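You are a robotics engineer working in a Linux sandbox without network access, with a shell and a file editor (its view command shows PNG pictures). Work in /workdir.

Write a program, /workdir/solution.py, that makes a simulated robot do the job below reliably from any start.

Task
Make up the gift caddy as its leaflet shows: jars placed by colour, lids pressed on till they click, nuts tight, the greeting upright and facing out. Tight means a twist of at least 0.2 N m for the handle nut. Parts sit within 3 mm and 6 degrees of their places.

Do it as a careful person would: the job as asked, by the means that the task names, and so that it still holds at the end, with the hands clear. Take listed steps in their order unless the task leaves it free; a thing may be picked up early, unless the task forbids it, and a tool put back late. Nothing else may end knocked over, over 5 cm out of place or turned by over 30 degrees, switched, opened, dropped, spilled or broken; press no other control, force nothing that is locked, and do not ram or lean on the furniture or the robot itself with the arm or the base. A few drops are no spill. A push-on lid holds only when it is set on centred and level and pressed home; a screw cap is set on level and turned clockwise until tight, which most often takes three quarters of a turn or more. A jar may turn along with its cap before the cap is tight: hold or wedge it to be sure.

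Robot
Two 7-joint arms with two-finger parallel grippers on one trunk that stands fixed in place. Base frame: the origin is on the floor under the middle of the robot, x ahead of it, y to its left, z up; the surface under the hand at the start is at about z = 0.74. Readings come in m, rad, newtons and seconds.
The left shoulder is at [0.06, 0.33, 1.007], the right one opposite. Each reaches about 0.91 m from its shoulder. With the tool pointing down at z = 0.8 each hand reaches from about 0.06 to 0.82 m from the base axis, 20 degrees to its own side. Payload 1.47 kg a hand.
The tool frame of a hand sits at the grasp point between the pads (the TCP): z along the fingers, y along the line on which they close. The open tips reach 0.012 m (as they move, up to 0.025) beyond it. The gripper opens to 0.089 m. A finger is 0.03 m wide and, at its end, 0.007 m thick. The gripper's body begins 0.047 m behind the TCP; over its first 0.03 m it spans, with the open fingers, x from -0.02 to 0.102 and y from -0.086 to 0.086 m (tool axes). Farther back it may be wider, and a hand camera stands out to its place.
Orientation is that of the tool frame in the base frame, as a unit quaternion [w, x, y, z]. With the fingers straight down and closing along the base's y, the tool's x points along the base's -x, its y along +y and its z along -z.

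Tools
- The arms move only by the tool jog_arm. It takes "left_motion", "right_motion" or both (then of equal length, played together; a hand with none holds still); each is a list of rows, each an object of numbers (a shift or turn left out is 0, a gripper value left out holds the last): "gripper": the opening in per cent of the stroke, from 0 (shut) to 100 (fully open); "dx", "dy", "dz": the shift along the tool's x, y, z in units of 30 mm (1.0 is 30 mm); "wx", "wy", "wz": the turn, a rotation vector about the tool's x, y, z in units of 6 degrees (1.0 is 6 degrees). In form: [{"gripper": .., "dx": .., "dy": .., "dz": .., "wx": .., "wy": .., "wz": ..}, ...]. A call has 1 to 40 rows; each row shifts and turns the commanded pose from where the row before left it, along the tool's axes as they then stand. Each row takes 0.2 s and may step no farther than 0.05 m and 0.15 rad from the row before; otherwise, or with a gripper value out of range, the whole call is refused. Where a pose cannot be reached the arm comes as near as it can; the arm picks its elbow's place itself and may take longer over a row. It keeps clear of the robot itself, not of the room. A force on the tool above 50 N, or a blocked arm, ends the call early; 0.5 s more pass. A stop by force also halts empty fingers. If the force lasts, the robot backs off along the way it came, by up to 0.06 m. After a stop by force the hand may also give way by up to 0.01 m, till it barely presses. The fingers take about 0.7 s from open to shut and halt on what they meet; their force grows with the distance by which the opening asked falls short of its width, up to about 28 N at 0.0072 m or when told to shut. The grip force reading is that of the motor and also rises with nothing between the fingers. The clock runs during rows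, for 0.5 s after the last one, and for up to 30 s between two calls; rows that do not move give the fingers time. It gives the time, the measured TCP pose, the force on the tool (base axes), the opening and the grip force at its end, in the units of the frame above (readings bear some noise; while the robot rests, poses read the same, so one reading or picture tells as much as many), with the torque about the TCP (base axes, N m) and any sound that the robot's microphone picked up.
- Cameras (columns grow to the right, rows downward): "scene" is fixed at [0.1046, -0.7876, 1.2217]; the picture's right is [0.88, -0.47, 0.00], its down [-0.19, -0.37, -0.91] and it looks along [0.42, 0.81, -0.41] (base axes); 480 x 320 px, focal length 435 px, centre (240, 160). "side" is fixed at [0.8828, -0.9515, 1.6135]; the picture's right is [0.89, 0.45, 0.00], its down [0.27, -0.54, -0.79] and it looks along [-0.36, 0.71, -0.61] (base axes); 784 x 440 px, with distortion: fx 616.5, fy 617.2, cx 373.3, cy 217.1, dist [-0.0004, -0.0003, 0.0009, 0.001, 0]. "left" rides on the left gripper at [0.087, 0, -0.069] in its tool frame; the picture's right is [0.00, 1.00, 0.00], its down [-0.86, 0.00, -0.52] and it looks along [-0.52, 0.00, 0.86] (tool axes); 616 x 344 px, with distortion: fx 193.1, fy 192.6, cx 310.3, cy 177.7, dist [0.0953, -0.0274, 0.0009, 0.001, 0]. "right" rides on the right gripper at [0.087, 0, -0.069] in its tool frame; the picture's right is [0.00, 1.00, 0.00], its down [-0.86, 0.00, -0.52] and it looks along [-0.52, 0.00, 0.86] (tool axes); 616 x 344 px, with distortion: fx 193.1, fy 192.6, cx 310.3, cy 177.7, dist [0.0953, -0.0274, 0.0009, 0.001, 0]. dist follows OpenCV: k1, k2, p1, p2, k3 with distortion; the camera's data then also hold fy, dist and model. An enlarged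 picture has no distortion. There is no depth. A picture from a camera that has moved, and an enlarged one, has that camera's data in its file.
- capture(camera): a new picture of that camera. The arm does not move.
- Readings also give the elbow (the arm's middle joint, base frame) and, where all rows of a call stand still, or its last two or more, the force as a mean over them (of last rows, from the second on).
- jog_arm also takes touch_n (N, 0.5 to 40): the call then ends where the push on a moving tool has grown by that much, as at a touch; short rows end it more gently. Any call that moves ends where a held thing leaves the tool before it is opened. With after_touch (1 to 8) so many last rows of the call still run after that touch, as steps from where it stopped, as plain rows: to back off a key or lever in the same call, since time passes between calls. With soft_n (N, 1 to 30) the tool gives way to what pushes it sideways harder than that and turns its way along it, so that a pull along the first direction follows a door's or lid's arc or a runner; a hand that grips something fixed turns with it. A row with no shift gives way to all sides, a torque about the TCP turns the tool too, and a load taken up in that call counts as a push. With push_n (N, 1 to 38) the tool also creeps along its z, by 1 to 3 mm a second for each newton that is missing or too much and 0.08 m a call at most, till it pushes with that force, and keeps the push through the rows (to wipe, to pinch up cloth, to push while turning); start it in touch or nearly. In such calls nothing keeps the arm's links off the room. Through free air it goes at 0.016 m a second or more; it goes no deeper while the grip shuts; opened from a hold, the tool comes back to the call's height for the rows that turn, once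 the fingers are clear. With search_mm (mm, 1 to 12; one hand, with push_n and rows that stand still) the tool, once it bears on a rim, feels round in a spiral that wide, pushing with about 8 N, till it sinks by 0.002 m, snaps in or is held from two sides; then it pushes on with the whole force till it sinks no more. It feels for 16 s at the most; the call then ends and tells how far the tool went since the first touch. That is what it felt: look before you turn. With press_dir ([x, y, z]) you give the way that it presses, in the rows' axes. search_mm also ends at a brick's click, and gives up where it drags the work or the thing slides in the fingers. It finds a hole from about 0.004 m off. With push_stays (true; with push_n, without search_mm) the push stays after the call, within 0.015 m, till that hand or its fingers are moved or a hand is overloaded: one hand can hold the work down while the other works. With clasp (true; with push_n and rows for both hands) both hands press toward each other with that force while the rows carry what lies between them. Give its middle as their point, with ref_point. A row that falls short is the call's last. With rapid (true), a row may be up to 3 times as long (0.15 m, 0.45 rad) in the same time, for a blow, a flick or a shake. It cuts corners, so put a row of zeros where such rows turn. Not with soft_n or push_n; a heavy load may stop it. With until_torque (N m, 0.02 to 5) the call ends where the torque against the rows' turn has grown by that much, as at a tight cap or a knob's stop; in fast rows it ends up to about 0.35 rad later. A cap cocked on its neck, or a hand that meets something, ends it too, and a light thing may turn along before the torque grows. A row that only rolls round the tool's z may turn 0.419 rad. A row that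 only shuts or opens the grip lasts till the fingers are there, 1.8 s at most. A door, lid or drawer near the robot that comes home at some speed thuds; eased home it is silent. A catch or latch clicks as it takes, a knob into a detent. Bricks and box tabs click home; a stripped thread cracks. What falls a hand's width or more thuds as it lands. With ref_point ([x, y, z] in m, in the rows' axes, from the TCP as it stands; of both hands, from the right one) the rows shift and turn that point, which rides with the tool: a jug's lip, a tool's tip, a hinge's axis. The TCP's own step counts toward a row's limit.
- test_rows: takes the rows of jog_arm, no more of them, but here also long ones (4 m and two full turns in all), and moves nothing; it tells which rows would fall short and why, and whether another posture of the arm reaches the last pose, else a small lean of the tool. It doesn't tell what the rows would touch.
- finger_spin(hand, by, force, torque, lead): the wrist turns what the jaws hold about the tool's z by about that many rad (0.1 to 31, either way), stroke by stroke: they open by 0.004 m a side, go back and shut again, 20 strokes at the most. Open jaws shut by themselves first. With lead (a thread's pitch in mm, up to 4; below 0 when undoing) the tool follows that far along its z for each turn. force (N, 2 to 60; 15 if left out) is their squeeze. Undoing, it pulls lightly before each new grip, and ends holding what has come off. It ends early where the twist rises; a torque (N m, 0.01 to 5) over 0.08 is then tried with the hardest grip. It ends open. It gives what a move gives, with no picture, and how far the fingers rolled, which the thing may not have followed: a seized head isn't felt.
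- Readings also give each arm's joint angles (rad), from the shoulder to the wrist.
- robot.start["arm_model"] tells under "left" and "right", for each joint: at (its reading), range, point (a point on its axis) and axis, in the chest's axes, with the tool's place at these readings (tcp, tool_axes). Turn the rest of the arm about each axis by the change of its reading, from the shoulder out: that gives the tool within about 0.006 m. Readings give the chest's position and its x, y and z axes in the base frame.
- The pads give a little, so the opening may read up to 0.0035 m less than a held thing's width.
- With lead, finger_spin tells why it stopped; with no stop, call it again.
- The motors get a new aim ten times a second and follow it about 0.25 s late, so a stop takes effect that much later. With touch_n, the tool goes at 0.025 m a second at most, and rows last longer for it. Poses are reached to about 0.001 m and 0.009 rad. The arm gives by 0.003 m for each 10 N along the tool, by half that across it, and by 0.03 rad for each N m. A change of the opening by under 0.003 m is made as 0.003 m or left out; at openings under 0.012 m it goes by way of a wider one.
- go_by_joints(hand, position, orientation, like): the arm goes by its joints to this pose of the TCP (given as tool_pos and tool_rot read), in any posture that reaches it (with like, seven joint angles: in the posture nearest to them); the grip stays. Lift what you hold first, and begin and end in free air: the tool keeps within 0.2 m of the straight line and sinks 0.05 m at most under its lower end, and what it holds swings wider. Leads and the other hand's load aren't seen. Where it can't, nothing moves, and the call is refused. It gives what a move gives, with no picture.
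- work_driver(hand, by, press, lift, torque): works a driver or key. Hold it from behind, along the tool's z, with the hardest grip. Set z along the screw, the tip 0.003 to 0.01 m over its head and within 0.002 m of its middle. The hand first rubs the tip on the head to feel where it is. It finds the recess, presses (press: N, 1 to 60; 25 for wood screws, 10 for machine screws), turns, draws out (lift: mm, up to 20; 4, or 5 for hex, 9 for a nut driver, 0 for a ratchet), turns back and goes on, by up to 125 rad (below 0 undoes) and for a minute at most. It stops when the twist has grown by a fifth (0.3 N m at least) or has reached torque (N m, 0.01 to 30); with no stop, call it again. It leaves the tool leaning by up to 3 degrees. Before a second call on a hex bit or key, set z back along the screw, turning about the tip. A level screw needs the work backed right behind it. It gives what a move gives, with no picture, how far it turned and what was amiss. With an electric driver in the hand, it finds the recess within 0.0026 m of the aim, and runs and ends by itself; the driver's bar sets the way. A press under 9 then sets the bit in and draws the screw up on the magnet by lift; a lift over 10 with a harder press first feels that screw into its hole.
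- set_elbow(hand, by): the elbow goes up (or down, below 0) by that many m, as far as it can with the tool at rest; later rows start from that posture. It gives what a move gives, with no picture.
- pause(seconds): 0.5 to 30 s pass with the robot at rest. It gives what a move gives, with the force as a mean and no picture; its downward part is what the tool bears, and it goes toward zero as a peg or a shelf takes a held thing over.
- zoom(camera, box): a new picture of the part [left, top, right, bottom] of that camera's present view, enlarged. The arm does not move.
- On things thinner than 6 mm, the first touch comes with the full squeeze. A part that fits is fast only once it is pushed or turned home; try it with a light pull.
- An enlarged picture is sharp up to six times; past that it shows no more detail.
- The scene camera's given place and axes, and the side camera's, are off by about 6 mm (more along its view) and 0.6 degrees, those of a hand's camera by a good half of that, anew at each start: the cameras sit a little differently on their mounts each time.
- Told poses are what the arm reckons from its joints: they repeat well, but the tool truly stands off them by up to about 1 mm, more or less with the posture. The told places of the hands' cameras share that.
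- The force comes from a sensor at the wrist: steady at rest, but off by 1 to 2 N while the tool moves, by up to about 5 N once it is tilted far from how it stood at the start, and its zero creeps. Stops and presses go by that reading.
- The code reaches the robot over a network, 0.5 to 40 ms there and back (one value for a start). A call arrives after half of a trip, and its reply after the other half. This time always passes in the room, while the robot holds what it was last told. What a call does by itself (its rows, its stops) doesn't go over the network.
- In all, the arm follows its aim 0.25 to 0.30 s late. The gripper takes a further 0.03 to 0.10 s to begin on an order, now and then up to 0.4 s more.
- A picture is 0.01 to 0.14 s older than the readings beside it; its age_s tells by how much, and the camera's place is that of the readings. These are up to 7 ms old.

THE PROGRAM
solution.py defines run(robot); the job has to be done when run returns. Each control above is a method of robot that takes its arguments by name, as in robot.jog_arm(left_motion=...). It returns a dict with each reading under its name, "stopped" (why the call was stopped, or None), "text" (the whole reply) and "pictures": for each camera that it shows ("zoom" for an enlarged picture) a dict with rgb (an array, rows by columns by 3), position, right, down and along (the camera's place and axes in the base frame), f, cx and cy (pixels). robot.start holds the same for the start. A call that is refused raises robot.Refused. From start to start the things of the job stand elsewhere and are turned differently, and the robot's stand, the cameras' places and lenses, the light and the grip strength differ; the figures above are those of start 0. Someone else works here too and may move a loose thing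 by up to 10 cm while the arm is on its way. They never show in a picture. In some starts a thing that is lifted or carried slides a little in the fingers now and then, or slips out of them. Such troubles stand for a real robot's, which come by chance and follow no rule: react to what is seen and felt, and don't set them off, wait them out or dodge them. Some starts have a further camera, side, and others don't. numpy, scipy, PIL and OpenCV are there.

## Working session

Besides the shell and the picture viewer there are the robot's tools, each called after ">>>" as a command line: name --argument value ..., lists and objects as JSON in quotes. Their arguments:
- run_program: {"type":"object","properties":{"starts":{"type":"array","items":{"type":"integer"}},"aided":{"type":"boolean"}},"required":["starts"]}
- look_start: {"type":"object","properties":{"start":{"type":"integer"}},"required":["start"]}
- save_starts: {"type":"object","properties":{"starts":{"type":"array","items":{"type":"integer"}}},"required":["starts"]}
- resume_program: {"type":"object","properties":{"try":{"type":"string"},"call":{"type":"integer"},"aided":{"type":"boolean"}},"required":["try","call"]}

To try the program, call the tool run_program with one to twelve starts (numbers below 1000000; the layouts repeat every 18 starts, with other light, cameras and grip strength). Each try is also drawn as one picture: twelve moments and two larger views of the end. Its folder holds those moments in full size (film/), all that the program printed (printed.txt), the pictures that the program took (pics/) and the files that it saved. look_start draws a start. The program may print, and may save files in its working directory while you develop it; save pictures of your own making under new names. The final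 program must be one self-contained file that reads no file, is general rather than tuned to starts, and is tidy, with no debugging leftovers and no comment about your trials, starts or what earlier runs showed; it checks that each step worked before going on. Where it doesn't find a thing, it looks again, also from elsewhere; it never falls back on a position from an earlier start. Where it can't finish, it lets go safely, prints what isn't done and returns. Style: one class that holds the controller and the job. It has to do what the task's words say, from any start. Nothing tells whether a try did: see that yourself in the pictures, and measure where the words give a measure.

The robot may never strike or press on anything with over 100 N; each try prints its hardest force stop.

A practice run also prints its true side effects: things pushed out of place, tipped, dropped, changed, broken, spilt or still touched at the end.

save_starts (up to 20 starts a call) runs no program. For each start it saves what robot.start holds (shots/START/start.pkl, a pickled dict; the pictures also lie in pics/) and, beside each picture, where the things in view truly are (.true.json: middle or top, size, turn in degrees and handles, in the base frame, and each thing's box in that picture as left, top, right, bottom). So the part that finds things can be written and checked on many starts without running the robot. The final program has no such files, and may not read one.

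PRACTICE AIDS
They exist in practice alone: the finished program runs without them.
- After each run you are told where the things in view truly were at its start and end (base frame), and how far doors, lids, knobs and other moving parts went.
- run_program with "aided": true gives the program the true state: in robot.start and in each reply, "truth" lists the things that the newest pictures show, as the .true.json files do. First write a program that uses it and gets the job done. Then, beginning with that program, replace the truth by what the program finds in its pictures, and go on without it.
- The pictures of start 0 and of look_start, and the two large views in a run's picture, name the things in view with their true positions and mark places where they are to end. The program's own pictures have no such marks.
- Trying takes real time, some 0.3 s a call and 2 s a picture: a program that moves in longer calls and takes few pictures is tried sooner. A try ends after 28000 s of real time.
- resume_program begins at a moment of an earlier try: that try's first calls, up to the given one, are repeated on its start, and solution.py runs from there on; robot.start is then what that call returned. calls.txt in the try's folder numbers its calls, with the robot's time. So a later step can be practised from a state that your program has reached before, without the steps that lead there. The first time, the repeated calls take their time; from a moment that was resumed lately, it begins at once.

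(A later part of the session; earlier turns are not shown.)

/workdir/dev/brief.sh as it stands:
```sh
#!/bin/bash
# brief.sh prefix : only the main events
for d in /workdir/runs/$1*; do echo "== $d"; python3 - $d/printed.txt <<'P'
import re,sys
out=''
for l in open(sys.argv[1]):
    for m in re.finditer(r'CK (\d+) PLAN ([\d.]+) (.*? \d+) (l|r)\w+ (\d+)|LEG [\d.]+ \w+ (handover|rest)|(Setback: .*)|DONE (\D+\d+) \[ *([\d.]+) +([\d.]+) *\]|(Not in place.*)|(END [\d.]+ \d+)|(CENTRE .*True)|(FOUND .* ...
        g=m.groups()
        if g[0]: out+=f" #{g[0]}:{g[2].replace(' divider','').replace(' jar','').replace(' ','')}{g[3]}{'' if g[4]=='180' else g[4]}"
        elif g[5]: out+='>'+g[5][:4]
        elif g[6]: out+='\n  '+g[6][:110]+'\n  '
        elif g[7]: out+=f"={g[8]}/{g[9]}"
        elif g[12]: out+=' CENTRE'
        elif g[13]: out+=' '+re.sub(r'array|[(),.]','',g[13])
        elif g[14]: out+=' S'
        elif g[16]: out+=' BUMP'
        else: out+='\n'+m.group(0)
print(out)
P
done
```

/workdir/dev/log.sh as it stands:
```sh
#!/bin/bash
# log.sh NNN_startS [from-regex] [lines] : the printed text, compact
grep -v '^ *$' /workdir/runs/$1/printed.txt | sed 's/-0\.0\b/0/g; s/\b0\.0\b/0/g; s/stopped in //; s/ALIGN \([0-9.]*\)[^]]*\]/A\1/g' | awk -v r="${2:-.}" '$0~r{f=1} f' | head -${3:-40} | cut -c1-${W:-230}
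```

>>> run_program --starts '[127,128,130,131,132,134,135,137,138,140,141,143]'

```text
start 127: the program ran to its end; ended at 1800 s after 917 calls; force stops 0; side effects: none; picture: runs/039_start127/film.png
truly, at the start (base frame, m): gift caddy middle [0.67, 0.17, 0.825], turned -90.0 degrees; long divider middle [0.77, -0.09, 0.77], turned -90.0 degrees; short divider middle [0.705, -0.07, 0.77], turned -90.0 degrees; short divider middle [0.64, -0.07, 0.77], turned -90.0 degrees; plain roll jar middle [0.688, 0.419, 0.782], turned -90.0 degrees; plain roll jar middle [0.769, 0.548, 0.782], turned 31.0 degrees; seaweed roll jar middle [0.773, 0.333, 0.782], turned -90.0 degrees; seaweed roll jar middle [0.688, 0.505, 0.782], turned -90.0 degrees; chilli roll jar middle [0.688, 0.333, 0.782], turned -90.0 degrees; chilli roll jar middle [0.773, 0.419, 0.782], turned -90.0 degrees; carrying bar middle [0.525, 0.17, 0.758], turned -90.0 degrees; greeting plaque middle [0.565, -0.03, 0.774], turned -90.0 degrees; handle nut middle [0.57, -0.134, 0.759], turned 165.0 degrees; handle nut middle [0.517, -0.164, 0.759], turned -29.0 degrees; jar lid middle [0.518, 0.419, 0.759], turned -90.0 degrees; jar lid middle [0.59, 0.525, 0.759], turned 158.0 degrees
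truly, at the end (base frame, m): gift caddy middle [0.67, 0.17, 0.825], turned -90.0 degrees; long divider middle [0.675, 0.17, 0.778], turned 90.0 degrees; short divider middle [0.674, 0.204, 0.778], turned -180.0 degrees; short divider middle [0.674, 0.136, 0.778], turned -180.0 degrees; plain roll jar middle [0.64, 0.238, 0.79], turned -59.0 degrees; plain roll jar middle [0.71, 0.239, 0.79], turned 129.0 degrees; seaweed roll jar middle [0.641, 0.17, 0.79], turned -157.0 degrees; seaweed roll jar middle [0.709, 0.17, 0.79], turned -134.0 degrees; chilli roll jar middle [0.64, 0.103, 0.79], turned -53.0 degrees; chilli roll jar middle [0.709, 0.102, 0.79], turned 142.0 degrees; carrying bar middle [0.674, 0.17, 0.883], turned -90.0 degrees; greeting plaque middle [0.599, 0.17, 0.782], turned -90.0 degrees; handle nut middle [0.675, 0.278, 0.896], turned 114.0 degrees; handle nut middle [0.675, 0.063, 0.896], turned -83.0 degrees; jar lid middle [0.709, 0.17, 0.817], turned -59.0 degrees; jar lid middle [0.64, 0.103, 0.817], turned 88.0 degrees

start 128: the program ran to its end; ended at 1867 s after 944 calls; force stops 0; side effects: none; picture: runs/039_start128/film.png
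truly, at the start (base frame, m): gift caddy middle [0.52, 0.12, 0.825], turned -90.0 degrees; long divider middle [0.62, -0.14, 0.77], turned -90.0 degrees; short divider middle [0.555, -0.12, 0.77], turned -90.0 degrees; short divider middle [0.49, -0.12, 0.77], turned -90.0 degrees; plain roll jar middle [0.541, 0.352, 0.782], turned -78.0 degrees; plain roll jar middle [0.605, 0.565, 0.765], turned 174.0 degrees; seaweed roll jar middle [0.623, 0.283, 0.782], turned -90.0 degrees; seaweed roll jar middle [0.538, 0.435, 0.782], turned 22.0 degrees; chilli roll jar middle [0.538, 0.283, 0.782], turned -90.0 degrees; chilli roll jar middle [0.623, 0.369, 0.782], turned -90.0 degrees; carrying bar middle [0.34, 0.103, 0.758], turned 80.0 degrees; greeting plaque middle [0.415, -0.08, 0.774], turned -90.0 degrees; handle nut middle [0.359, -0.094, 0.759], turned 5.0 degrees; handle nut middle [0.314, -0.177, 0.75], turned 28.0 degrees; jar lid middle [0.368, 0.369, 0.759], turned -90.0 degrees; jar lid middle [0.454, 0.497, 0.759], turned -126.0 degrees
truly, at the end (base frame, m): gift caddy middle [0.522, 0.121, 0.825], turned -90.0 degrees; long divider middle [0.526, 0.121, 0.778], turned -90.0 degrees; short divider middle [0.526, 0.155, 0.778], turned 180.0 degrees; short divider middle [0.526, 0.087, 0.778], turned 180.0 degrees; plain roll jar middle [0.492, 0.188, 0.79], turned -39.0 degrees; plain roll jar middle [0.56, 0.189, 0.79], turned 21.0 degrees; seaweed roll jar middle [0.493, 0.121, 0.79], turned -121.0 degrees; seaweed roll jar middle [0.56, 0.12, 0.79], turned -31.0 degrees; chilli roll jar middle [0.491, 0.052, 0.79], turned -53.0 degrees; chilli roll jar middle [0.559, 0.052, 0.79], turned -76.0 degrees; carrying bar middle [0.526, 0.121,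 0.883], turned 90.0 degrees; greeting plaque middle [0.45, 0.121, 0.782], turned -90.0 degrees; handle nut middle [0.526, 0.013, 0.896], turned 47.0 degrees; handle nut middle [0.527, 0.228, 0.896], turned -6.0 degrees; jar lid middle [0.56, 0.12, 0.817], turned -141.0 degrees; jar lid middle [0.491, 0.052, 0.817], turned 164.0 degrees

start 130: the program ran to its end; ended at 1742 s after 873 calls; force stops 0; side effects: none; picture: runs/039_start130/film.png
truly, at the start (base frame, m): gift caddy middle [0.52, 0.02, 0.825], turned -90.0 degrees; long divider middle [0.62, -0.24, 0.77], turned -90.0 degrees; short divider middle [0.555, -0.22, 0.77], turned -90.0 degrees; short divider middle [0.49, -0.22, 0.77], turned -90.0 degrees; plain roll jar middle [0.538, 0.269, 0.782], turned -90.0 degrees; plain roll jar middle [0.623, 0.355, 0.782], turned -90.0 degrees; seaweed roll jar middle [0.623, 0.183, 0.782], turned -90.0 degrees; seaweed roll jar middle [0.553, 0.345, 0.782], turned -173.0 degrees; chilli roll jar middle [0.538, 0.183, 0.782], turned -90.0 degrees; chilli roll jar middle [0.623, 0.269, 0.782], turned -90.0 degrees; carrying bar middle [0.313, -0.034, 0.752], turned -90.0 degrees; greeting plaque middle [0.415, -0.18, 0.774], turned -90.0 degrees; handle nut middle [0.368, -0.255, 0.759], turned 111.0 degrees; handle nut middle [0.345, -0.32, 0.759], turned 125.0 degrees; jar lid middle [0.368, 0.269, 0.759], turned -90.0 degrees; jar lid middle [0.453, 0.355, 0.759], turned -90.0 degrees
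truly, at the end (base frame, m): gift caddy middle [0.521, 0.021, 0.825], turned -90.0 degrees; long divider middle [0.526, 0.02, 0.778], turned -90.0 degrees; short divider middle [0.526, 0.054, 0.778], turned 180.0 degrees; short divider middle [0.525, -0.014, 0.778], turned 180.0 degrees; plain roll jar middle [0.492, 0.089, 0.79], turned 153.0 degrees; plain roll jar middle [0.56, 0.088, 0.79], turned -128.0 degrees; seaweed roll jar middle [0.491, 0.02, 0.79], turned -122.0 degrees; seaweed roll jar middle [0.56, 0.02, 0.79], turned 141.0 degrees; chilli roll jar middle [0.492, -0.047, 0.79], turned -48.0 degrees; chilli roll jar middle [0.56, -0.047, 0.79], turned -61.0 degrees; carrying bar middle [0.525, 0.021, 0.883], turned -90.0 degrees; greeting plaque middle [0.45, 0.022, 0.782], turned -90.0 degrees; handle nut middle [0.526, 0.128, 0.896], turned -176.0 degrees; handle nut middle [0.525, -0.087, 0.896], turned -153.0 degrees; jar lid middle [0.56, 0.02, 0.817], turned -130.0 degrees; jar lid middle [0.492, -0.047, 0.817], turned -140.0 degrees

start 131: the program ran to its end; ended at 3356 s after 1689 calls; force stops 0; side effects: none; picture: runs/039_start131/film.png
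truly, at the start (base frame, m): gift caddy middle [0.45, -0.003, 0.825], turned -89.0 degrees; long divider middle [0.57, -0.24, 0.77], turned -90.0 degrees; short divider middle [0.505, -0.22, 0.77], turned -90.0 degrees; short divider middle [0.44, -0.22, 0.77], turned -90.0 degrees; plain roll jar middle [0.488, 0.269, 0.782], turned -90.0 degrees; plain roll jar middle [0.573, 0.355, 0.782], turned -90.0 degrees; seaweed roll jar middle [0.573, 0.183, 0.782], turned -90.0 degrees; seaweed roll jar middle [0.495, 0.38, 0.782], turned -154.0 degrees; chilli roll jar middle [0.488, 0.183, 0.782], turned -90.0 degrees; chilli roll jar middle [0.599, 0.278, 0.782], turned -98.0 degrees; carrying bar middle [0.309, 0.014, 0.758], turned -83.0 degrees; greeting plaque middle [0.365, -0.18, 0.774], turned -90.0 degrees; handle nut middle [0.318, -0.267, 0.759], turned 176.0 degrees; handle nut middle [0.33, -0.355, 0.759], turned 43.0 degrees; jar lid middle [0.291, 0.298, 0.759], turned -107.0 degrees; jar lid middle [0.398, 0.392, 0.759], turned -136.0 degrees
truly, at the end (base frame, m): gift caddy middle [0.45, -0.001, 0.825], turned -89.0 degrees; long divider middle [0.455, -0.001, 0.778], turned -89.0 degrees; short divider middle [0.455, -0.035, 0.778], turned -179.0 degrees; short divider middle [0.454, 0.033, 0.778], turned 1.0 degrees; plain roll jar middle [0.42, 0.066, 0.79], turned 178.0 degrees; plain roll jar middle [0.487, 0.066, 0.79], turned -111.0 degrees; seaweed roll jar middle [0.42, -0.002, 0.79], turned -165.0 degrees; seaweed roll jar middle [0.489, -0.001, 0.79], turned 152.0 degrees; chilli roll jar middle [0.421, -0.07, 0.79], turned -88.0 degrees; chilli roll jar middle [0.489, -0.069, 0.79], turned -75.0 degrees; carrying bar middle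 [0.454, -0.002, 0.883], turned -89.0 degrees; greeting plaque middle [0.379, -0.002, 0.782], turned -89.0 degrees; handle nut middle [0.452, 0.106, 0.896], turned 28.0 degrees; handle nut middle [0.456, -0.109, 0.896], turned -85.0 degrees; jar lid middle [0.489, -0.069, 0.817], turned -57.0 degrees; jar lid middle [0.489, -0.001, 0.817], turned 165.0 degrees

start 132: the program ran to its end; ended at 1935 s after 985 calls; force stops 0; side effects: none; picture: runs/039_start132/film.png
truly, at the start (base frame, m): gift caddy middle [0.57, 0.07, 0.825], turned -90.0 degrees; long divider middle [0.67, -0.19, 0.77], turned -90.0 degrees; short divider middle [0.605, -0.17, 0.77], turned -90.0 degrees; short divider middle [0.54, -0.17, 0.77], turned -90.0 degrees; plain roll jar middle [0.588, 0.319, 0.782], turned -90.0 degrees; plain roll jar middle [0.718, 0.514, 0.765], turned -177.0 degrees; seaweed roll jar middle [0.673, 0.233, 0.782], turned -90.0 degrees; seaweed roll jar middle [0.588, 0.405, 0.782], turned -90.0 degrees; chilli roll jar middle [0.588, 0.233, 0.782], turned -90.0 degrees; chilli roll jar middle [0.674, 0.354, 0.782], turned -166.0 degrees; carrying bar middle [0.425, 0.07, 0.758], turned -90.0 degrees; greeting plaque middle [0.465, -0.13, 0.774], turned -90.0 degrees; handle nut middle [0.391, -0.18, 0.759], turned -118.0 degrees; handle nut middle [0.377, -0.235, 0.759], turned 178.0 degrees; jar lid middle [0.401, 0.319, 0.759], turned -54.0 degrees; jar lid middle [0.503, 0.405, 0.759], turned -90.0 degrees
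truly, at the end (base frame, m): gift caddy middle [0.572, 0.069, 0.825], turned -91.0 degrees; long divider middle [0.577, 0.07, 0.778], turned -91.0 degrees; short divider middle [0.577, 0.103, 0.778], turned 179.0 degrees; short divider middle [0.576, 0.035, 0.778], turned 179.0 degrees; plain roll jar middle [0.542, 0.137, 0.79], turned -59.0 degrees; plain roll jar middle [0.611, 0.137, 0.79], turned 76.0 degrees; seaweed roll jar middle [0.542, 0.069, 0.79], turned -114.0 degrees; seaweed roll jar middle [0.61, 0.069, 0.79], turned -65.0 degrees; chilli roll jar middle [0.541, 0.001, 0.79], turned -56.0 degrees; chilli roll jar middle [0.61, 0.001, 0.79], turned -148.0 degrees; carrying bar middle [0.577, 0.068, 0.883], turned -91.0 degrees; greeting plaque middle [0.501, 0.07, 0.782], turned -91.0 degrees; handle nut middle [0.575, -0.038, 0.896], turned -55.0 degrees; handle nut middle [0.578, 0.177, 0.896], turned 140.0 degrees; jar lid middle [0.61, 0.069, 0.817], turned -14.0 degrees; jar lid middle [0.541, 0.001, 0.817], turned -151.0 degrees

start 134: the program ran to its end; ended at 1848 s after 940 calls; force stops 0; side effects: none; picture: runs/039_start134/film.png
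truly, at the start (base frame, m): gift caddy middle [0.57, 0.02, 0.825], turned -90.0 degrees; long divider middle [0.67, -0.24, 0.77], turned -90.0 degrees; short divider middle [0.605, -0.22, 0.77], turned -90.0 degrees; short divider middle [0.54, -0.22, 0.77], turned -90.0 degrees; plain roll jar middle [0.588, 0.269, 0.782], turned -90.0 degrees; plain roll jar middle [0.675, 0.397, 0.782], turned 113.0 degrees; seaweed roll jar middle [0.673, 0.183, 0.782], turned -90.0 degrees; seaweed roll jar middle [0.588, 0.355, 0.782], turned -90.0 degrees; chilli roll jar middle [0.588, 0.183, 0.782], turned -90.0 degrees; chilli roll jar middle [0.673, 0.269, 0.782], turned -90.0 degrees; carrying bar middle [0.425, 0.02, 0.758], turned -90.0 degrees; greeting plaque middle [0.465, -0.18, 0.774], turned -90.0 degrees; handle nut middle [0.418, -0.261, 0.759], turned 95.0 degrees; handle nut middle [0.388, -0.371, 0.75], turned -16.0 degrees; jar lid middle [0.405, 0.252, 0.759], turned 5.0 degrees; jar lid middle [0.522, 0.406, 0.757], turned 93.0 degrees
truly, at the end (base frame, m): gift caddy middle [0.571, 0.02, 0.825], turned -90.0 degrees; long divider middle [0.576, 0.02, 0.778], turned -91.0 degrees; short divider middle [0.575, -0.014, 0.778], turned 180.0 degrees; short divider middle [0.576, 0.054, 0.778], turned 180.0 degrees; plain roll jar middle [0.543, 0.088, 0.79], turned -42.0 degrees; plain roll jar middle [0.611, 0.088, 0.79], turned 72.0 degrees; seaweed roll jar middle [0.541, 0.021, 0.79], turned -108.0 degrees; seaweed roll jar middle [0.61, 0.02, 0.79], turned -140.0 degrees; chilli roll jar middle [0.542, -0.048, 0.79], turned -48.0 degrees; chilli roll jar middle [0.609, -0.048, 0.79], turned -42.0 degrees; carrying bar middle [0.576, 0.02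, 0.883], turned -90.0 degrees; greeting plaque middle [0.5, 0.021, 0.782], turned -91.0 degrees; handle nut middle [0.576, 0.127, 0.896], turned 161.0 degrees; handle nut middle [0.575, -0.088, 0.896], turned 152.0 degrees; jar lid middle [0.61, 0.02, 0.817], turned -26.0 degrees; jar lid middle [0.542, -0.048, 0.817], turned -48.0 degrees

start 135: the program ran to its end; ended at 1812 s after 916 calls; force stops 0; side effects: none; picture: runs/039_start135/film.png
truly, at the start (base frame, m): gift caddy middle [0.52, 0.07, 0.825], turned -90.0 degrees; long divider middle [0.62, -0.19, 0.77], turned -90.0 degrees; short divider middle [0.555, -0.17, 0.77], turned -90.0 degrees; short divider middle [0.49, -0.17, 0.77], turned -90.0 degrees; plain roll jar middle [0.538, 0.319, 0.782], turned -90.0 degrees; plain roll jar middle [0.728, 0.43, 0.765], turned 87.0 degrees; seaweed roll jar middle [0.623, 0.233, 0.782], turned -90.0 degrees; seaweed roll jar middle [0.562, 0.407, 0.782], turned 170.0 degrees; chilli roll jar middle [0.538, 0.233, 0.782], turned -90.0 degrees; chilli roll jar middle [0.723, 0.352, 0.765], turned 90.0 degrees; carrying bar middle [0.375, 0.07, 0.758], turned -90.0 degrees; greeting plaque middle [0.415, -0.13, 0.774], turned -90.0 degrees; handle nut middle [0.341, -0.217, 0.759], turned 133.0 degrees; handle nut middle [0.408, -0.32, 0.75], turned 19.0 degrees; jar lid middle [0.357, 0.378, 0.759], turned 101.0 degrees; jar lid middle [0.479, 0.44, 0.759], turned 35.0 degrees
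truly, at the end (base frame, m): gift caddy middle [0.521, 0.07, 0.825], turned -90.0 degrees; long divider middle [0.526, 0.071, 0.778], turned -90.0 degrees; short divider middle [0.526, 0.105, 0.778], turned 180.0 degrees; short divider middle [0.526, 0.037, 0.778], turned 180.0 degrees; plain roll jar middle [0.49, 0.139, 0.79], turned -53.0 degrees; plain roll jar middle [0.562, 0.138, 0.79], turned 131.0 degrees; seaweed roll jar middle [0.492, 0.07, 0.79], turned -119.0 degrees; seaweed roll jar middle [0.56, 0.07, 0.79], turned 133.0 degrees; chilli roll jar middle [0.492, 0.003, 0.79], turned -47.0 degrees; chilli roll jar middle [0.56, 0.002, 0.79], turned -39.0 degrees; carrying bar middle [0.526, 0.071, 0.883], turned -90.0 degrees; greeting plaque middle [0.45, 0.071, 0.782], turned -90.0 degrees; handle nut middle [0.526, 0.178, 0.896], turned -166.0 degrees; handle nut middle [0.526, -0.037, 0.896], turned -163.0 degrees; jar lid middle [0.56, 0.07, 0.817], turned 41.0 degrees; jar lid middle [0.492, 0.003, 0.817], turned -25.0 degrees

start 137: the program ran to its end; ended at 1713 s after 884 calls; force stops 0; side effects: none; picture: runs/039_start137/film.png
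truly, at the start (base frame, m): gift caddy middle [0.57, 0.02, 0.825], turned -90.0 degrees; long divider middle [0.67, -0.24, 0.77], turned -90.0 degrees; short divider middle [0.605, -0.22, 0.77], turned -90.0 degrees; short divider middle [0.54, -0.22, 0.77], turned -90.0 degrees; plain roll jar middle [0.598, 0.249, 0.782], turned -2.0 degrees; plain roll jar middle [0.708, 0.463, 0.766], turned 2.0 degrees; seaweed roll jar middle [0.673, 0.183, 0.782], turned -90.0 degrees; seaweed roll jar middle [0.588, 0.355, 0.782], turned -90.0 degrees; chilli roll jar middle [0.588, 0.183, 0.782], turned -90.0 degrees; chilli roll jar middle [0.673, 0.269, 0.782], turned -90.0 degrees; carrying bar middle [0.425, 0.02, 0.758], turned -90.0 degrees; greeting plaque middle [0.465, -0.18, 0.774], turned -90.0 degrees; handle nut middle [0.432, -0.229, 0.759], turned -23.0 degrees; handle nut middle [0.446, -0.355, 0.759], turned -9.0 degrees; jar lid middle [0.418, 0.269, 0.759], turned -90.0 degrees; jar lid middle [0.503, 0.355, 0.759], turned -90.0 degrees
truly, at the end (base frame, m): gift caddy middle [0.57, 0.02, 0.825], turned -91.0 degrees; long divider middle [0.574, 0.02, 0.778], turned -91.0 degrees; short divider middle [0.574, 0.055, 0.778], turned 179.0 degrees; short divider middle [0.574, -0.014, 0.778], turned 179.0 degrees; plain roll jar middle [0.541, 0.089, 0.79], turned 42.0 degrees; plain roll jar middle [0.61, 0.087, 0.79], turned -20.0 degrees; seaweed roll jar middle [0.54, 0.02, 0.79], turned -124.0 degrees; seaweed roll jar middle [0.61, 0.02, 0.79], turned -147.0 degrees; chilli roll jar middle [0.539, -0.048, 0.79], turned -52.0 degrees; chilli roll jar middle [0.608, -0.048, 0.79], turned -63.0 degrees; carrying bar middle [0.574, 0.02, 0.883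], turned -90.0 degrees; greeting plaque middle [0.498, 0.021, 0.782], turned -91.0 degrees; handle nut middle [0.575, 0.128, 0.896], turned 37.0 degrees; handle nut middle [0.573, -0.087, 0.896], turned 70.0 degrees; jar lid middle [0.61, 0.02, 0.817], turned -40.0 degrees; jar lid middle [0.539, -0.048, 0.817], turned -140.0 degrees

start 138: the program ran to its end; ended at 1941 s after 962 calls; force stops 0; side effects: none; picture: runs/039_start138/film.png
truly, at the start (base frame, m): gift caddy middle [0.618, 0.013, 0.825], turned -89.0 degrees; long divider middle [0.67, -0.24, 0.77], turned -90.0 degrees; short divider middle [0.605, -0.22, 0.77], turned -90.0 degrees; short divider middle [0.54, -0.22, 0.77], turned -90.0 degrees; plain roll jar middle [0.588, 0.269, 0.782], turned -90.0 degrees; plain roll jar middle [0.714, 0.466, 0.765], turned 179.0 degrees; seaweed roll jar middle [0.673, 0.183, 0.782], turned -90.0 degrees; seaweed roll jar middle [0.588, 0.355, 0.782], turned -90.0 degrees; chilli roll jar middle [0.588, 0.183, 0.782], turned -90.0 degrees; chilli roll jar middle [0.673, 0.269, 0.782], turned -90.0 degrees; carrying bar middle [0.446, -0.006, 0.758], turned 80.0 degrees; greeting plaque middle [0.465, -0.18, 0.774], turned -90.0 degrees; handle nut middle [0.43, -0.27, 0.759], turned -140.0 degrees; handle nut middle [0.473, -0.319, 0.759], turned 93.0 degrees; jar lid middle [0.418, 0.269, 0.759], turned -90.0 degrees; jar lid middle [0.51, 0.394, 0.759], turned 99.0 degrees
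truly, at the end (base frame, m): gift caddy middle [0.619, 0.012, 0.825], turned -90.0 degrees; long divider middle [0.623, 0.012, 0.778], turned -90.0 degrees; short divider middle [0.623, 0.046, 0.778], turned -180.0 degrees; short divider middle [0.623, -0.022, 0.778], turned -180.0 degrees; plain roll jar middle [0.589, 0.08, 0.79], turned -41.0 degrees; plain roll jar middle [0.657, 0.08, 0.79], turned -173.0 degrees; seaweed roll jar middle [0.59, 0.012, 0.79], turned -122.0 degrees; seaweed roll jar middle [0.657, 0.012, 0.79], turned -144.0 degrees; chilli roll jar middle [0.59, -0.056, 0.79], turned -105.0 degrees; chilli roll jar middle [0.657, -0.055, 0.79], turned -59.0 degrees; carrying bar middle [0.623, 0.012, 0.883], turned 90.0 degrees; greeting plaque middle [0.548, 0.012, 0.782], turned -90.0 degrees; handle nut middle [0.624, -0.095, 0.896], turned -69.0 degrees; handle nut middle [0.622, 0.12, 0.896], turned 75.0 degrees; jar lid middle [0.657, 0.012, 0.817], turned -39.0 degrees; jar lid middle [0.59, -0.056, 0.817], turned 39.0 degrees

start 140: the program ran to its end; ended at 1900 s after 994 calls; force stops 0; side effects: none; picture: runs/039_start140/film.png
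truly, at the start (base frame, m): gift caddy middle [0.509, 0.114, 0.825], turned -90.0 degrees; long divider middle [0.61, -0.145, 0.77], turned -90.0 degrees; short divider middle [0.545, -0.125, 0.77], turned -90.0 degrees; short divider middle [0.48, -0.126, 0.77], turned -90.0 degrees; plain roll jar middle [0.525, 0.364, 0.782], turned -90.0 degrees; plain roll jar middle [0.634, 0.458, 0.782], turned 130.0 degrees; seaweed roll jar middle [0.611, 0.278, 0.782], turned -90.0 degrees; seaweed roll jar middle [0.524, 0.45, 0.782], turned -90.0 degrees; chilli roll jar middle [0.526, 0.278, 0.782], turned -90.0 degrees; chilli roll jar middle [0.61, 0.364, 0.782], turned -90.0 degrees; carrying bar middle [0.364, 0.114, 0.758], turned -90.0 degrees; greeting plaque middle [0.405, -0.086, 0.774], turned -90.0 degrees; handle nut middle [0.343, -0.185, 0.759], turned 135.0 degrees; handle nut middle [0.408, -0.24, 0.759], turned -59.0 degrees; jar lid middle [0.355, 0.362, 0.759], turned -90.0 degrees; jar lid middle [0.439, 0.449, 0.759], turned -90.0 degrees
truly, at the end (base frame, m): gift caddy middle [0.511, 0.113, 0.825], turned -90.0 degrees; long divider middle [0.516, 0.113, 0.778], turned -90.0 degrees; short divider middle [0.516, 0.146, 0.778], turned -180.0 degrees; short divider middle [0.516, 0.079, 0.778], turned -180.0 degrees; plain roll jar middle [0.482, 0.181, 0.79], turned -54.0 degrees; plain roll jar middle [0.549, 0.181, 0.79], turned 63.0 degrees; seaweed roll jar middle [0.482, 0.112, 0.79], turned -144.0 degrees; seaweed roll jar middle [0.549, 0.114, 0.79], turned -146.0 degrees; chilli roll jar middle [0.481, 0.045, 0.79], turned -49.0 degrees; chilli roll jar middle [0.55, 0.044, 0.79], turned -78.0 degrees; carrying bar middle [0.515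, 0.113, 0.883], turned -90.0 degrees; greeting plaque middle [0.439, 0.113, 0.782], turned -90.0 degrees; handle nut middle [0.516, 0.005, 0.896], turned -169.0 degrees; handle nut middle [0.515, 0.22, 0.896], turned -72.0 degrees; jar lid middle [0.549, 0.114, 0.817], turned -149.0 degrees; jar lid middle [0.481, 0.045, 0.817], turned -159.0 degrees

start 141: the program ran to its end; ended at 2384 s after 1176 calls; force stops 0; side effects: none; picture: runs/039_start141/film.png
truly, at the start (base frame, m): gift caddy middle [0.47, 0.02, 0.825], turned -90.0 degrees; long divider middle [0.57, -0.24, 0.77], turned -90.0 degrees; short divider middle [0.505, -0.22, 0.77], turned -90.0 degrees; short divider middle [0.44, -0.22, 0.77], turned -90.0 degrees; plain roll jar middle [0.488, 0.269, 0.782], turned -90.0 degrees; plain roll jar middle [0.609, 0.388, 0.782], turned -106.0 degrees; seaweed roll jar middle [0.573, 0.183, 0.782], turned -90.0 degrees; seaweed roll jar middle [0.507, 0.466, 0.765], turned 179.0 degrees; chilli roll jar middle [0.488, 0.183, 0.782], turned -90.0 degrees; chilli roll jar middle [0.573, 0.269, 0.782], turned -90.0 degrees; carrying bar middle [0.325, 0.02, 0.758], turned -90.0 degrees; greeting plaque middle [0.365, -0.18, 0.774], turned -90.0 degrees; handle nut middle [0.278, -0.27, 0.759], turned 24.0 degrees; handle nut middle [0.304, -0.324, 0.759], turned 43.0 degrees; jar lid middle [0.277, 0.281, 0.759], turned -79.0 degrees; jar lid middle [0.404, 0.392, 0.759], turned -24.0 degrees
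truly, at the end (base frame, m): gift caddy middle [0.471, 0.02, 0.825], turned -90.0 degrees; long divider middle [0.476, 0.02, 0.778], turned -90.0 degrees; short divider middle [0.476, 0.054, 0.778], turned 180.0 degrees; short divider middle [0.476, -0.014, 0.778], turned 180.0 degrees; plain roll jar middle [0.442, 0.088, 0.79], turned 153.0 degrees; plain roll jar middle [0.51, 0.088, 0.79], turned -129.0 degrees; seaweed roll jar middle [0.442, 0.02, 0.79], turned -138.0 degrees; seaweed roll jar middle [0.511, 0.019, 0.79], turned 125.0 degrees; chilli roll jar middle [0.441, -0.049, 0.79], turned -49.0 degrees; chilli roll jar middle [0.511, -0.049, 0.79], turned -59.0 degrees; carrying bar middle [0.476, 0.019, 0.883], turned -90.0 degrees; greeting plaque middle [0.4, 0.02, 0.782], turned -91.0 degrees; handle nut middle [0.476, 0.127, 0.896], turned 105.0 degrees; handle nut middle [0.475, -0.088, 0.896], turned 145.0 degrees; jar lid middle [0.441, -0.049, 0.817], turned -120.0 degrees; jar lid middle [0.511, 0.019, 0.817], turned -84.0 degrees

start 143: the program ran to its end; ended at 1730 s after 1010 calls; force stops 0; side effects: none; picture: runs/039_start143/film.png
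truly, at the start (base frame, m): gift caddy middle [0.648, 0.107, 0.825], turned 1.0 degrees; long divider middle [0.77, -0.14, 0.77], turned -90.0 degrees; short divider middle [0.705, -0.12, 0.77], turned -90.0 degrees; short divider middle [0.64, -0.12, 0.77], turned -90.0 degrees; plain roll jar middle [0.688, 0.369, 0.782], turned -90.0 degrees; plain roll jar middle [0.785, 0.475, 0.782], turned -60.0 degrees; seaweed roll jar middle [0.759, 0.298, 0.782], turned -8.0 degrees; seaweed roll jar middle [0.688, 0.455, 0.782], turned -90.0 degrees; chilli roll jar middle [0.688, 0.283, 0.782], turned -90.0 degrees; chilli roll jar middle [0.804, 0.383, 0.782], turned -104.0 degrees; carrying bar middle [0.47, 0.01, 0.756], turned 95.0 degrees; greeting plaque middle [0.565, -0.08, 0.774], turned -90.0 degrees; handle nut middle [0.506, -0.147, 0.759], turned -72.0 degrees; handle nut middle [0.507, -0.27, 0.75], turned 160.0 degrees; jar lid middle [0.518, 0.369, 0.759], turned -90.0 degrees; jar lid middle [0.575, 0.468, 0.759], turned 175.0 degrees
truly, at the end (base frame, m): gift caddy middle [0.624, 0.111, 0.825], turned 20.0 degrees; long divider middle [0.623, 0.115, 0.778], turned -160.0 degrees; short divider middle [0.655, 0.126, 0.778], turned -70.0 degrees; short divider middle [0.59, 0.104, 0.778], turned -71.0 degrees; plain roll jar middle [0.57, 0.059, 0.79], turned -84.0 degrees; plain roll jar middle [0.546, 0.124, 0.79], turned 175.0 degrees; seaweed roll jar middle [0.634, 0.082, 0.79], turned 23.0 degrees; seaweed roll jar middle [0.611, 0.147, 0.79], turned -119.0 degrees; chilli roll jar middle [0.698, 0.106, 0.79], turned -43.0 degrees; chilli roll jar middle [0.675, 0.17, 0.79], turned -119.0 degrees; carrying bar middle [0.462, 0.009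, 0.746], turned 91.0 degrees; greeting plaque middle [0.565, -0.08, 0.774], turned -90.0 degrees; handle nut middle [0.506, -0.147, 0.759], turned -72.0 degrees; handle nut middle [0.507, -0.27, 0.75], turned 160.0 degrees; jar lid middle [0.611, 0.147, 0.817], turned -110.0 degrees; jar lid middle [0.698, 0.106, 0.817], turned -130.0 degrees
```

```bash
cd /workdir; dev/brief.sh 039 2>&1 | grep -v '^ *$' | cut -c1-700
```

```text
== /workdir/runs/039_start127
 #65:short1r144=0.3/0.6 #96:short0r155=0.2/0.5 #120:long2r155>hand=1.4/0.5 S #173:orange7l=0.8/0.9 #196:green6l170=1./0.5 #218:yellow3l=1.1/1.2 #239:orange8l170=1.1/0.3 #264:green5l=0.5/1. #287:yellow4l170=0.4/0. S S #344:lid9l=0.9/0.2 #379:lid10l=0.9/1.2 #406:lid11l=0.8/0.6 #434:lid12l=1.3/0.3 #463:lid13l=1./0.6 #493:lid14l=0.6/1. CENTRE CENTRE=0.5/0.5 #595:nut16r>rest S #631:nut16l BUMP=0.2/0.5 #724:nut17r>rest S #756:nut17l BUMP=0.1/0.1 S #860:plaque18r168 S=1.1/0.5
Not in place: nothing
END 1800.0 2064
== /workdir/runs/039_start128
 #66:short1r=1.2/0.5 #91:short0r=1.1/0.8 #113:long2r167=0.8/1.1 S #156:orange8l=0.7/0.2 #177:green5l=0.1/1.3 #198:yellow3l=1.8/0.6 #219:orange7l=0.4/1.1 #245:green6l=0.9/0.6 #267:yellow4l32>hand=1.1/0.5 S S
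  Setback: the lid is not where it was
   FOUND lid 14 [340 490 756] 24 S #378:lid10l=1.5/1.6 #411:lid9l=0.4/1. #440:lid11l=1.2/0. #469:lid12l=1.3/0.7 #496:lid13l=1./1.5 #525:lid14l=0.4/0.3 S CENTRE CENTRE CENTRE=0.8/0.4 S #662:nut16r BUMP=0.5/0.6 #743:nut17r160>rest S #774:nut17l BUMP=0.7/0. S #892:plaque18r S=0.5/0.9
Not in place: nothing
END 1867.1 2112
== /workdir/runs/039_start130
 #68:short1r=0.7/0.6 #92:short0r=0.9/0.8 #114:long2r167=0.6/0.7 #143:orange7l=1./0.6 #172:green5l=0.7/0.9 #193:yellow3l=0.4/1.9 #217:orange8l=0.5/1.2 #239:green6l=0.9/0.7 #261:yellow4l170=0.6/1.8 S #304:lid9l
  Setback: the lid is not where it was
   FOUND lid 9 [533 234 759] 0 S #349:lid9l=1.1/1. #381:lid10l=0.9/0.2 #409:lid11l=1.1/0.3 #437:lid13l=1.5/0.6 #465:lid12l=0.4/0.4 #494:lid14l=0.7/0.2 S CENTRE=1./0.2 S #622:nut17r BUMP=1.1/0.2 #708:nut16r BUMP=0.6/0. S #815:plaque18r S=1.6/1.3
Not in place: nothing
END 1742.1 1996
== /workdir/runs/039_start131
 #71:short1r=0.7/0.3 #95:short0r=0.7/0.7 #117:long2r167=0.4/0.4 S S #167:orange7l
  Setback: the orange jar is not where it was
   FOUND orange jar 7 [465 147 782] 0 S #204:orange7l170=1.8/0.4 #226:green6l=0.9/1.7 #249:yellow3l=0.7/1.4 #271:orange8l=0.6/1.4 #299:yellow4l=0.6/1.9 #325:green5l=1.3/1.1 S S S #388:lid9l=1./0.3 #420:lid11l BUMP=0.9/0.4 #448:lid12l=1.3/0.3 #476:lid14l=1.1/0.3 #505:lid13l170=0.4/1.2 #534:lid10l160>rest S #560:lid10l=0.4/0.1 CENTRE CENTRE=0.7/0.3 S #683:nut16r170>rest S #710:nut16l BUMP=0.9/0.3 #803:nut17r170>rest S #836:nut17l BUMP=0.4/0.2 S #949:plaque18r>hand>hand>hand>hand>hand>hand>hand>hand>hand>hand>hand>hand>hand>hand>hand>hand>hand>hand>hand>hand>hand>hand>hand>hand>hand>hand>hand S=0.9/0.9
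Not in place: nothing
END 3356.4 3730
== /workdir/runs/039_start132
 #70:short1r BUMP=0.8/0.6 #104:short0r=0.9/0.6 #126:long2r167=1.2/1.8 S #169:orange7l=1.5/0. #191:green6l=0.9/1.7 #212:yellow3l #233:yellow3r=1.3/0.5 #263:orange8l=0.7/0.8 #295:green5l=0.5/1.8 #316:yellow4l90>hand=0.7/0.1 S #380:lid9l=0.5/0.8 #408:lid11l=1.6/1.5 #435:lid10l=0.7/0.3 #463:lid12l=0.8/0.2 #491:lid13l=2.1/1.7 #524:lid14l=0.4/0.8 CENTRE CENTRE CENTRE=0.8/0.7 S S #661:nut16r BUMP=0.2/0.4 #743:nut17r>rest S #771:nut17l BUMP=0.2/0.3 S #888:plaque18r
  Setback: the caddy is not where it was
   S=2.7/1.1
Not in place: nothing
END 1934.7 2213
== /workdir/runs/039_start134
 #67:short0r=1.1/0.2 #92:short1r
  Setback: the short divider slipped out
   FOUND short divider 1 [ 605 -220  769] 1 S #137:short1r=0.9/0.6 #157:long2r167=0.9/1.3 S #201:orange7l=1.5/1.4 #222:green6l=1.5/1.4 #244:yellow3l=1.4/0.7 #265:orange8l
  Setback: the orange jar is not where it was
   FOUND orange jar 8 [620 296 782] 0 S #306:orange8l=0.4/0.6 #331:green5l=0.5/0.5 #357:yellow4l170=0.6/1.5 S S #408:lid9l=0.6/1.5 #435:lid13l=0.4/0. #465:lid10l=1.1/0. #492:lid11l=0.9/0.9 #520:lid12l=0.6/0.2 #556:lid14l=0.7/0.6 CENTRE CENTRE=0.5/0.4 S #681:nut16r BUMP=0./0.2 #773:nut17r BUMP=0.3/0.1 S #879:plaque18r S=1.2/0.8
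Not in place: nothing
END 1848.2 2086
== /workdir/runs/039_start135
 #73:short0r=1./0.5 #98:short1r=1.2/1.4 #119:long2r167=1.1/1.6 S S #172:orange7l=1.4/0.5 #200:green5l=0.6/0.5 #221:yellow3l=0.8/0.1 #242:green6l=1.2/0.6 #263:orange8l75>hand=0.5/1.3 #303:yellow4l75>hand=0.3/0.6 S S #378:lid10l=0.7/1.5 #405:lid12l BUMP=1.4/1. #433:lid9l=0.9/1. #460:lid13l=1./1.2 #488:lid11l=1.7/1.9 #521:lid14l=1.3/0.3 CENTRE CENTRE CENTRE=0.7/0.3 S S #660:nut16r BUMP=0.1/0.3 #745:nut17r BUMP=0.3/0.4 S #851:plaque18r BUMP S=1.2/0.5
Not in place: nothing
END 1812.0 2057
== /workdir/runs/039_start137
 #73:short1r BUMP BUMP=0.7/0.4 #112:short0r=1.5/0.9 #134:long2r167=0.7/1.3 S #177:orange8l=0.5/1.2 #198:green6l=1.4/1.6 #219:yellow4l=1./0.7 #240:orange7l=0.6/0.8 #266:green5l=1./0.4 #288:yellow3l90>hand=0.6/1. S #351:lid9l=1./0.3 #385:lid14l=1.3/0.4 #414:lid10l=1./0.3 #441:lid11l=1.3/0.9 #470:lid12l=0.5/0.5 #498:lid13l=1.3/0.7 CENTRE CENTRE=0.8/0.1 S #623:nut16r BUMP=0.9/0. #715:nut17r BUMP=0.2/0. S #817:plaque18r BUMP S=2.7/1.7
Not in place: nothing
END 1713.0 2058
== /workdir/runs/039_start138
 #74:short1r
  Setback: the short divider slipped out
   FOUND short divider 1 [619  45 791] 22 S #125:short1r144=0.7/0.3 #151:short0r=0.9/0.9 #174:long2r167=0.6/1.4 S #218:orange7l=0.4/0.5 #239:green6l=0.8/1.4 #260:yellow3l=1.1/1.1 #281:orange8l=0.1/1.1 #307:green5l=0.3/0.6 #328:yellow4l124>rest S #361:yellow4l170=0.5/1.1 S S S #427:lid9l
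  Setback: the lid is not where it was
   FOUND lid 9 [546 181 759] 0 S #473:lid9l=1.1/0. #506:lid14l=0.9/0.1 #533:lid10l=0.8/0.2 #561:lid11l=0.4/0.8 #591:lid12l=1.1/1.1 #620:lid13l=0.3/0.3=1.3/0.9 #685:nut17r BUMP=0.1/0.7 #770:nut16r>rest S #798:nut16l BUMP=0.3/0.4 S #907:plaque18r S=1.8/0.8
Not in place: nothing
END 1940.6 2183
== /workdir/runs/039_start140
 #73:short1r BUMP BUMP=0.9/0.4 #111:short0r=0.5/0.6 #133:long2r167=1.1/0.9 S #177:orange7l=0.6/0.5 #198:green6l=0.5/1.7 #220:yellow3l #246:yellow3r=0.6/0.6 #277:orange8l=0.5/0.9 #305:green5l=1./1.3 #327:yellow4l170=1.1/1.5 S #369:lid11l=0.8/2. #401:lid12l=1.9/0.1 #430:lid9l
  Setback: the lid is not where it was
   FOUND lid 9 [431 284 759] 0 S #478:lid9l=1.4/0.1 #505:lid10l=1.4/0.2 #533:lid13l=1.6/1.2 #561:lid14l=0.8/0.6 CENTRE CENTRE CENTRE=0.9/0.3 #678:nut17r
  Setback: the nut is not where it was
   FOUND nut 17 [ 408 -240  759] 0 S #714:nut16r BUMP=0.1/0.1 #797:nut17r>rest S #828:nut17l BUMP=1./0.3 S #935:plaque18r S=0.6/0.7
Not in place: nothing
END 1900.5 2144
== /workdir/runs/039_start141
 #68:short1r=1.1/0.4 #92:short0r=0.7/0.2 #114:long2r167=0.5/0.4 S S #165:orange8l=1.2/0.9 #188:green5l=0.5/1.8 #209:yellow3l
  Setback: the yellow jar is not where it was
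   FOUND yellow jar 3 [500 339 782] 0 S #246:orange7l=1.6/1.4 #278:yellow3l170=1.1/1.9 #300:yellow4l=0.9/1.2 #327:green6l148>rest S #355:green6l=0.8/0.7 S S S #419:lid9l=0.7/0.8 #447:lid10l=1.2/0.1 #474:lid12l=1./0.1 #502:lid13l=1.6/1.1 #531:lid11l160>rest S #557:lid11l=0.2/0.8 #591:lid14l160>rest S #617:lid14l=1./0.1 CENTRE CENTRE CENTRE CENTRE CENTRE
  Setback: the bar slipped out
   FOUND bar 15 [349  26 758] 0 S=0.7/0.6 S #851:nut16r160>rest S #879:nut16r BUMP=0.8/0.1 #972:nut17r170>rest S #1000:nut17r BUMP=0.7/0.4 S #1106:plaque18r S=1.3/0.4
Not in place: nothing
END 2383.9 2562
== /workdir/runs/039_start143
 #72:short0r BUMP BUMP BUMP BUMP BUMP BUMP BUMP BUMP
  Setback: the short divider does not go in
   BUMP BUMP BUMP BUMP=1.1/0.5 #243:short1r155=0.4/0.7 #264:long2r155>rest #281:long2r167=0.9/1.5 S S #332:orange7l170=1.3/0.6 #358:green6l
  Setback: the green jar slipped out
   FOUND green jar 6 [730 256 782] 0 S #402:green6l170=1.3/0.6 #423:yellow3l=0.5/1.4 #449:orange8l170=0.5/0.2 #470:green5l=0.2/1.2 #491:yellow4l170=1.5/0.2 S #535:lid9l=0.6/0.2 #563:lid10l BUMP=0.5/1.2 #590:lid11l=1.4/0.8 #618:lid12l=0.5/0.2 #647:lid14l
  Setback: the lid slipped out
   FOUND lid 14 [651 324 759] 0 S #699:lid14l170
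  Setback: the lid is not where it was
   #734:lid14l=0.6/0.6 #763:lid13l=0.5/1. S CENTRE CENTRE
  Setback: the bar cannot be taken
   CENTRE
  Setback: the bar cannot be taken
   CENTRE
  Setback: the bar cannot be taken
  Setback: the bar cannot be taken
Not in place: 1 x bar, 2 x nut, 1 x plaque
END 1730.5 1867
```

```bash
cd /workdir; W=240 dev/log.sh 039_start131 'CK 949' 36; echo ......; W=240 dev/log.sh 039_start131 | tail -22
```

```text
CK 949 PLAN 1864.3 plaque 18 right 180 1.9
[292] CONFIRM plaque 18 0.91 [-0.1 0.2 0 0 0 -0.1]
[293] CONFIRM plaque 18 0.9 [0.2 0 0 0 0 -0.2]
GRIP right plaque 18 3.8 [0.2 -0.1 0.4 0 0.2 0]
CK 964 LEG 1899.2 right place
[294] [295] TRACK 0.84 [-0.6 0.5 -0.1 0 0 0] [296] [297] A0.9 HELD 0.91 [0 -0.3 0.9 0 0.1 0.1] READ [ 0.9 -0.8  1.5  0.9] CK 969 LEG 1903.1 right handover
[298] [299] HELD 0.94 [0.1 0.3 -0.4 -0.1 -0.6 -0.2] READ [1.5 0.  0.  0. ] GRIP left plaque 18 3.8 [0.1 0.7 -0.2 0.1 0.1 -0.2]
CK 983 LEG 1939.1 left place
[300] [301] TRACK 0.9 [0.7 -0.9 -0.2 0 0 -0.2] [302] [303] A0.86 HELD 0.96 [-0.6 -0.1 2.2 -0.1 0 0] READ [-3.4 -3.9 11.7  3.5] CK 994 LEG 1954.3 left handover
[304] [305] HELD 0.93 [-1.2 0.1 1.7 0.1 -0.8 -0.1] READ [1.5 0.  0.  0. ] GRIP right plaque 18 3.8 [0 -0.2 0.3 0 0 0.3]
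CK 1010 LEG 1992.0 right place
[306] [307] TRACK 0.84 [-0.9 0.7 0.4 0 0 0.2] [308] [309] A0.9 HELD 0.88 [0.3 -0.3 2.1 0.1 0.3 0.1] READ [ 1.  -0.5  1.5  1.1] CK 1021 LEG 2007.7 right handover
[310] [311] HELD 0.92 [-0.1 0.4 -0.3 -0.1 -0.6 -0.3] READ [1.5 0.  0.  0. ] GRIP left plaque 18 3.8 [0.1 0.5 -0.4 0 0 -0.1]
CK 1035 LEG 2044.1 left place
[312] [313] TRACK 0.92 [0.9 -0.4 -0.4 0 0 -0.2] [314] [315] A0.85 HELD 0.98 [-0.7 -0.1 1.8 -0.2 0 0.1] READ [-3.1 -3.4 12.6  4.5] CK 1046 LEG 2059.4 left handover
[316] [317] HELD 0.86 [0 0.2 0.1 0.2 0.1 -0.2] READ [1.5 0.  0.  0. ] GRIP right plaque 18 3.8 [0 -0.6 -0.3 0 -0.1 0]
CK 1061 LEG 2096.1 right place
[318] [319] TRACK 0.78 [-0.8 0.4 0.3 0 0 0.2] [320] [321] A0.9 HELD 0.89 [0.6 -0.2 2.1 0 0.2 0.2] READ [ 0.9 -0.6  1.5  1.2] CK 1074 LEG 2114.8 right handover
[322] [323] HELD 0.92 [0.4 0.2 -0.2 -0.2 -0.5 -0.3] READ [1.5 0.  0.  0. ] GRIP left plaque 18 3.8 [-0.3 0.5 -0.2 0.1 -0.2 0.1]
CK 1089 LEG 2151.8 left place
[324] [325] TRACK 0.92 [0.9 -0.6 -0.1 0 0 -0.1] [326] [327] A0.86 HELD 0.95 [-1.3 -0.1 1.7 -0.2 -0.1 0.1] READ [-3.3 -3.8 10.9  4.6] CK 1100 LEG 2167.1 left handover
[328] [329] HELD 0.82 [-1.8 0 1.9 0.1 -0.1 -0.2] READ [1.5 0.  0.  0. ] GRIP right plaque 18 3.8 [-0.3 0 0.3 -0.1 0.1 -0.1]
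CK 1116 LEG 2204.6 right place
[330] [331] TRACK 0.83 [-1.1 0.7 0.1 0 0 0.1] [332] [333] A0.91 HELD 0.89 [-0.2 -0.4 3.0 0.1 0.6 0.1] READ [ 0.9 -0.5  1.4  1.2] CK 1128 LEG 2223.9 right handover
[334] [335] HELD 0.91 [-0.2 0.3 -0.4 0 -0.5 -0.3] READ [1.5 0.  0.  0. ] GRIP left plaque 18 3.8 [-0.2 0.4 -0.1 0 0.2 -0.3]
CK 1142 LEG 2259.9 left place
[336] [337] TRACK 0.94 [0.9 -0.9 -0.2 0 0 -0.1] [338] [339] A0.85 HELD 0.96 [-0.5 0 1.6 -0.3 -0.1 0.1] READ [-3.4 -3.7 11.1  4.8] CK 1152 LEG 2273.7 left handover
[340] [341] HELD 0.81 [-1.9 0.1 1.8 0.1 -0.2 -0.3] READ [1.5 0.  0.  0. ] GRIP right plaque 18 3.8 [0.2 -0.2 0.2 -0.1 0.1 -0.2]
CK 1168 LEG 2310.5 right place
[342] [343] TRACK 0.8 [-0.8 0.9 0.3 0 0 0.1] [344] [345] A0.9 HELD 0.94 [0.7 -0.2 2.7 0.1 0.7 0.1] READ [ 0.9 -0.6  1.6  1.3] CK 1179 LEG 2328.8 right handover
[346] [347] HELD 0.93 [-0.4 0.1 -0.3 0.1 -0.5 -0.2] READ [1.5 0.  0.  0. ] GRIP left plaque 18 3.8 [-0.2 0.2 -0.2 0.2 0 -0.1]
CK 1194 LEG 2366.2 left place
[348] [349] TRACK 0.94 [0.8 -0.9 -0.2 0 0 -0.1] [350] [351] A0.87 HELD 0.99 [-0.7 0 1.4 -0.2 -0.4 0.2] READ [-2.7 -3.3 11.2  4.8] CK 1203 LEG 2379.0 left handover
[352] [353] HELD 0.8 [-0.4 0.1 1.3 0.1 -1.1 -0.2] READ [1.5 0.  0.  0. ] GRIP right plaque 18 3.8 [0.2 1.0 0.3 -0.1 -0.1 0.1]
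CK 1219 LEG 2417.3 right place
[354] [355] TRACK 0.8 [-0.8 0.6 0 0 0 -0.1] [356] [357] A0.89 HELD 0.86 [0.3 -0.3 1.2 0 0.6 0.1] READ [ 0.8 -0.8  1.6  1.3] CK 1230 LEG 2435.1 right handover
......
CK 117 PLAN 220.9 long divider 2 right 167 1.3
[37] CONFIRM long divider 2 1.0 [-0.2 -0.2 0 0 0 0]
[38] CONFIRM long divider 2 1.0 [0.5 0.3 0 0 0 0]
GRIP right long divider 2 3.8 [-0.1 0.3 -0.1 -0.2 0 0]
CK 127 LEG 240.9 right place
[39] [40] TRACK 0.91 [-0.1 0.1 0.3 0 0 0] [41] [42] A0.91 HELD 0.97 [-0.4 0.1 -0.5 -0.1 -0.1 0] [43] [44] TRACK 0.91 [0.1 0 -0.2 0 0 0] [45] [46] A0.92 HELD 0.98 [-0.3 0 -0.5 0 0 0] ARRIVE [-0.3 0.1 -0.3 -0.1 0 0] LOWER row 20  [0.1 0.2 0 -
[47] [48] TRACK 0.88 [0.1 -0.1 0.2 0 0 0] [49] [50] A0.91 CONFIRM long divider 2 1.0 [0.3 -0.4 0.4 -0.1 -0.2 0]
CK 145 DONE long divider 2 [0.4 0.4] [0.4 -0.1 0.2 -0.1 -0.2 0]
CK 145 [51] [52] [53] [54]   LOC green jar 0.83 0.78 0 768 [495.6 380.4 781.8] 0 True
STUDY green jar 5 [0 -0.5 0 0 0 0]
CK 158 [55] [56] [57] [58]   LOC orange jar 0.8 0.89 0 768 [599.6 278.4 781.8] 0 True
STUDY orange jar 8 [-0.4 -0.1 0 0 0 0]
CK 167 PLAN 307.2 orange jar 7 left 180 1.5
[59] CONFIRM orange jar 7 0.86 [0.6 -0.1 0 0 0 0]
[60] CONFIRM orange jar 7 0.13 [0.8 1.5 0 0 0 0]
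Setback: the orange jar is not where it was
 @work>advance>fetch>come_down
[61] [62] MOVED [0.85 0.63 0.63 0.57 0.64 0.49 0.56 0.67]
BOARD 0.85 0.85 [0 -1.4 0 0 0 0.1]
[63] [64] [65] [66] [67] [68] TRACK 0.89 [0.6 -0.4 -0.7 0 0 0] CONFIRM yellow jar 3 0.86 [-0.1 -0.1 0 0 0 0]
CONFIRM green jar 6 0.89 [0.5 0.1 0 0 0 0]
CONFIRM orange jar 7 0.24 [-0.1 0.2 0 0 0 0]
```

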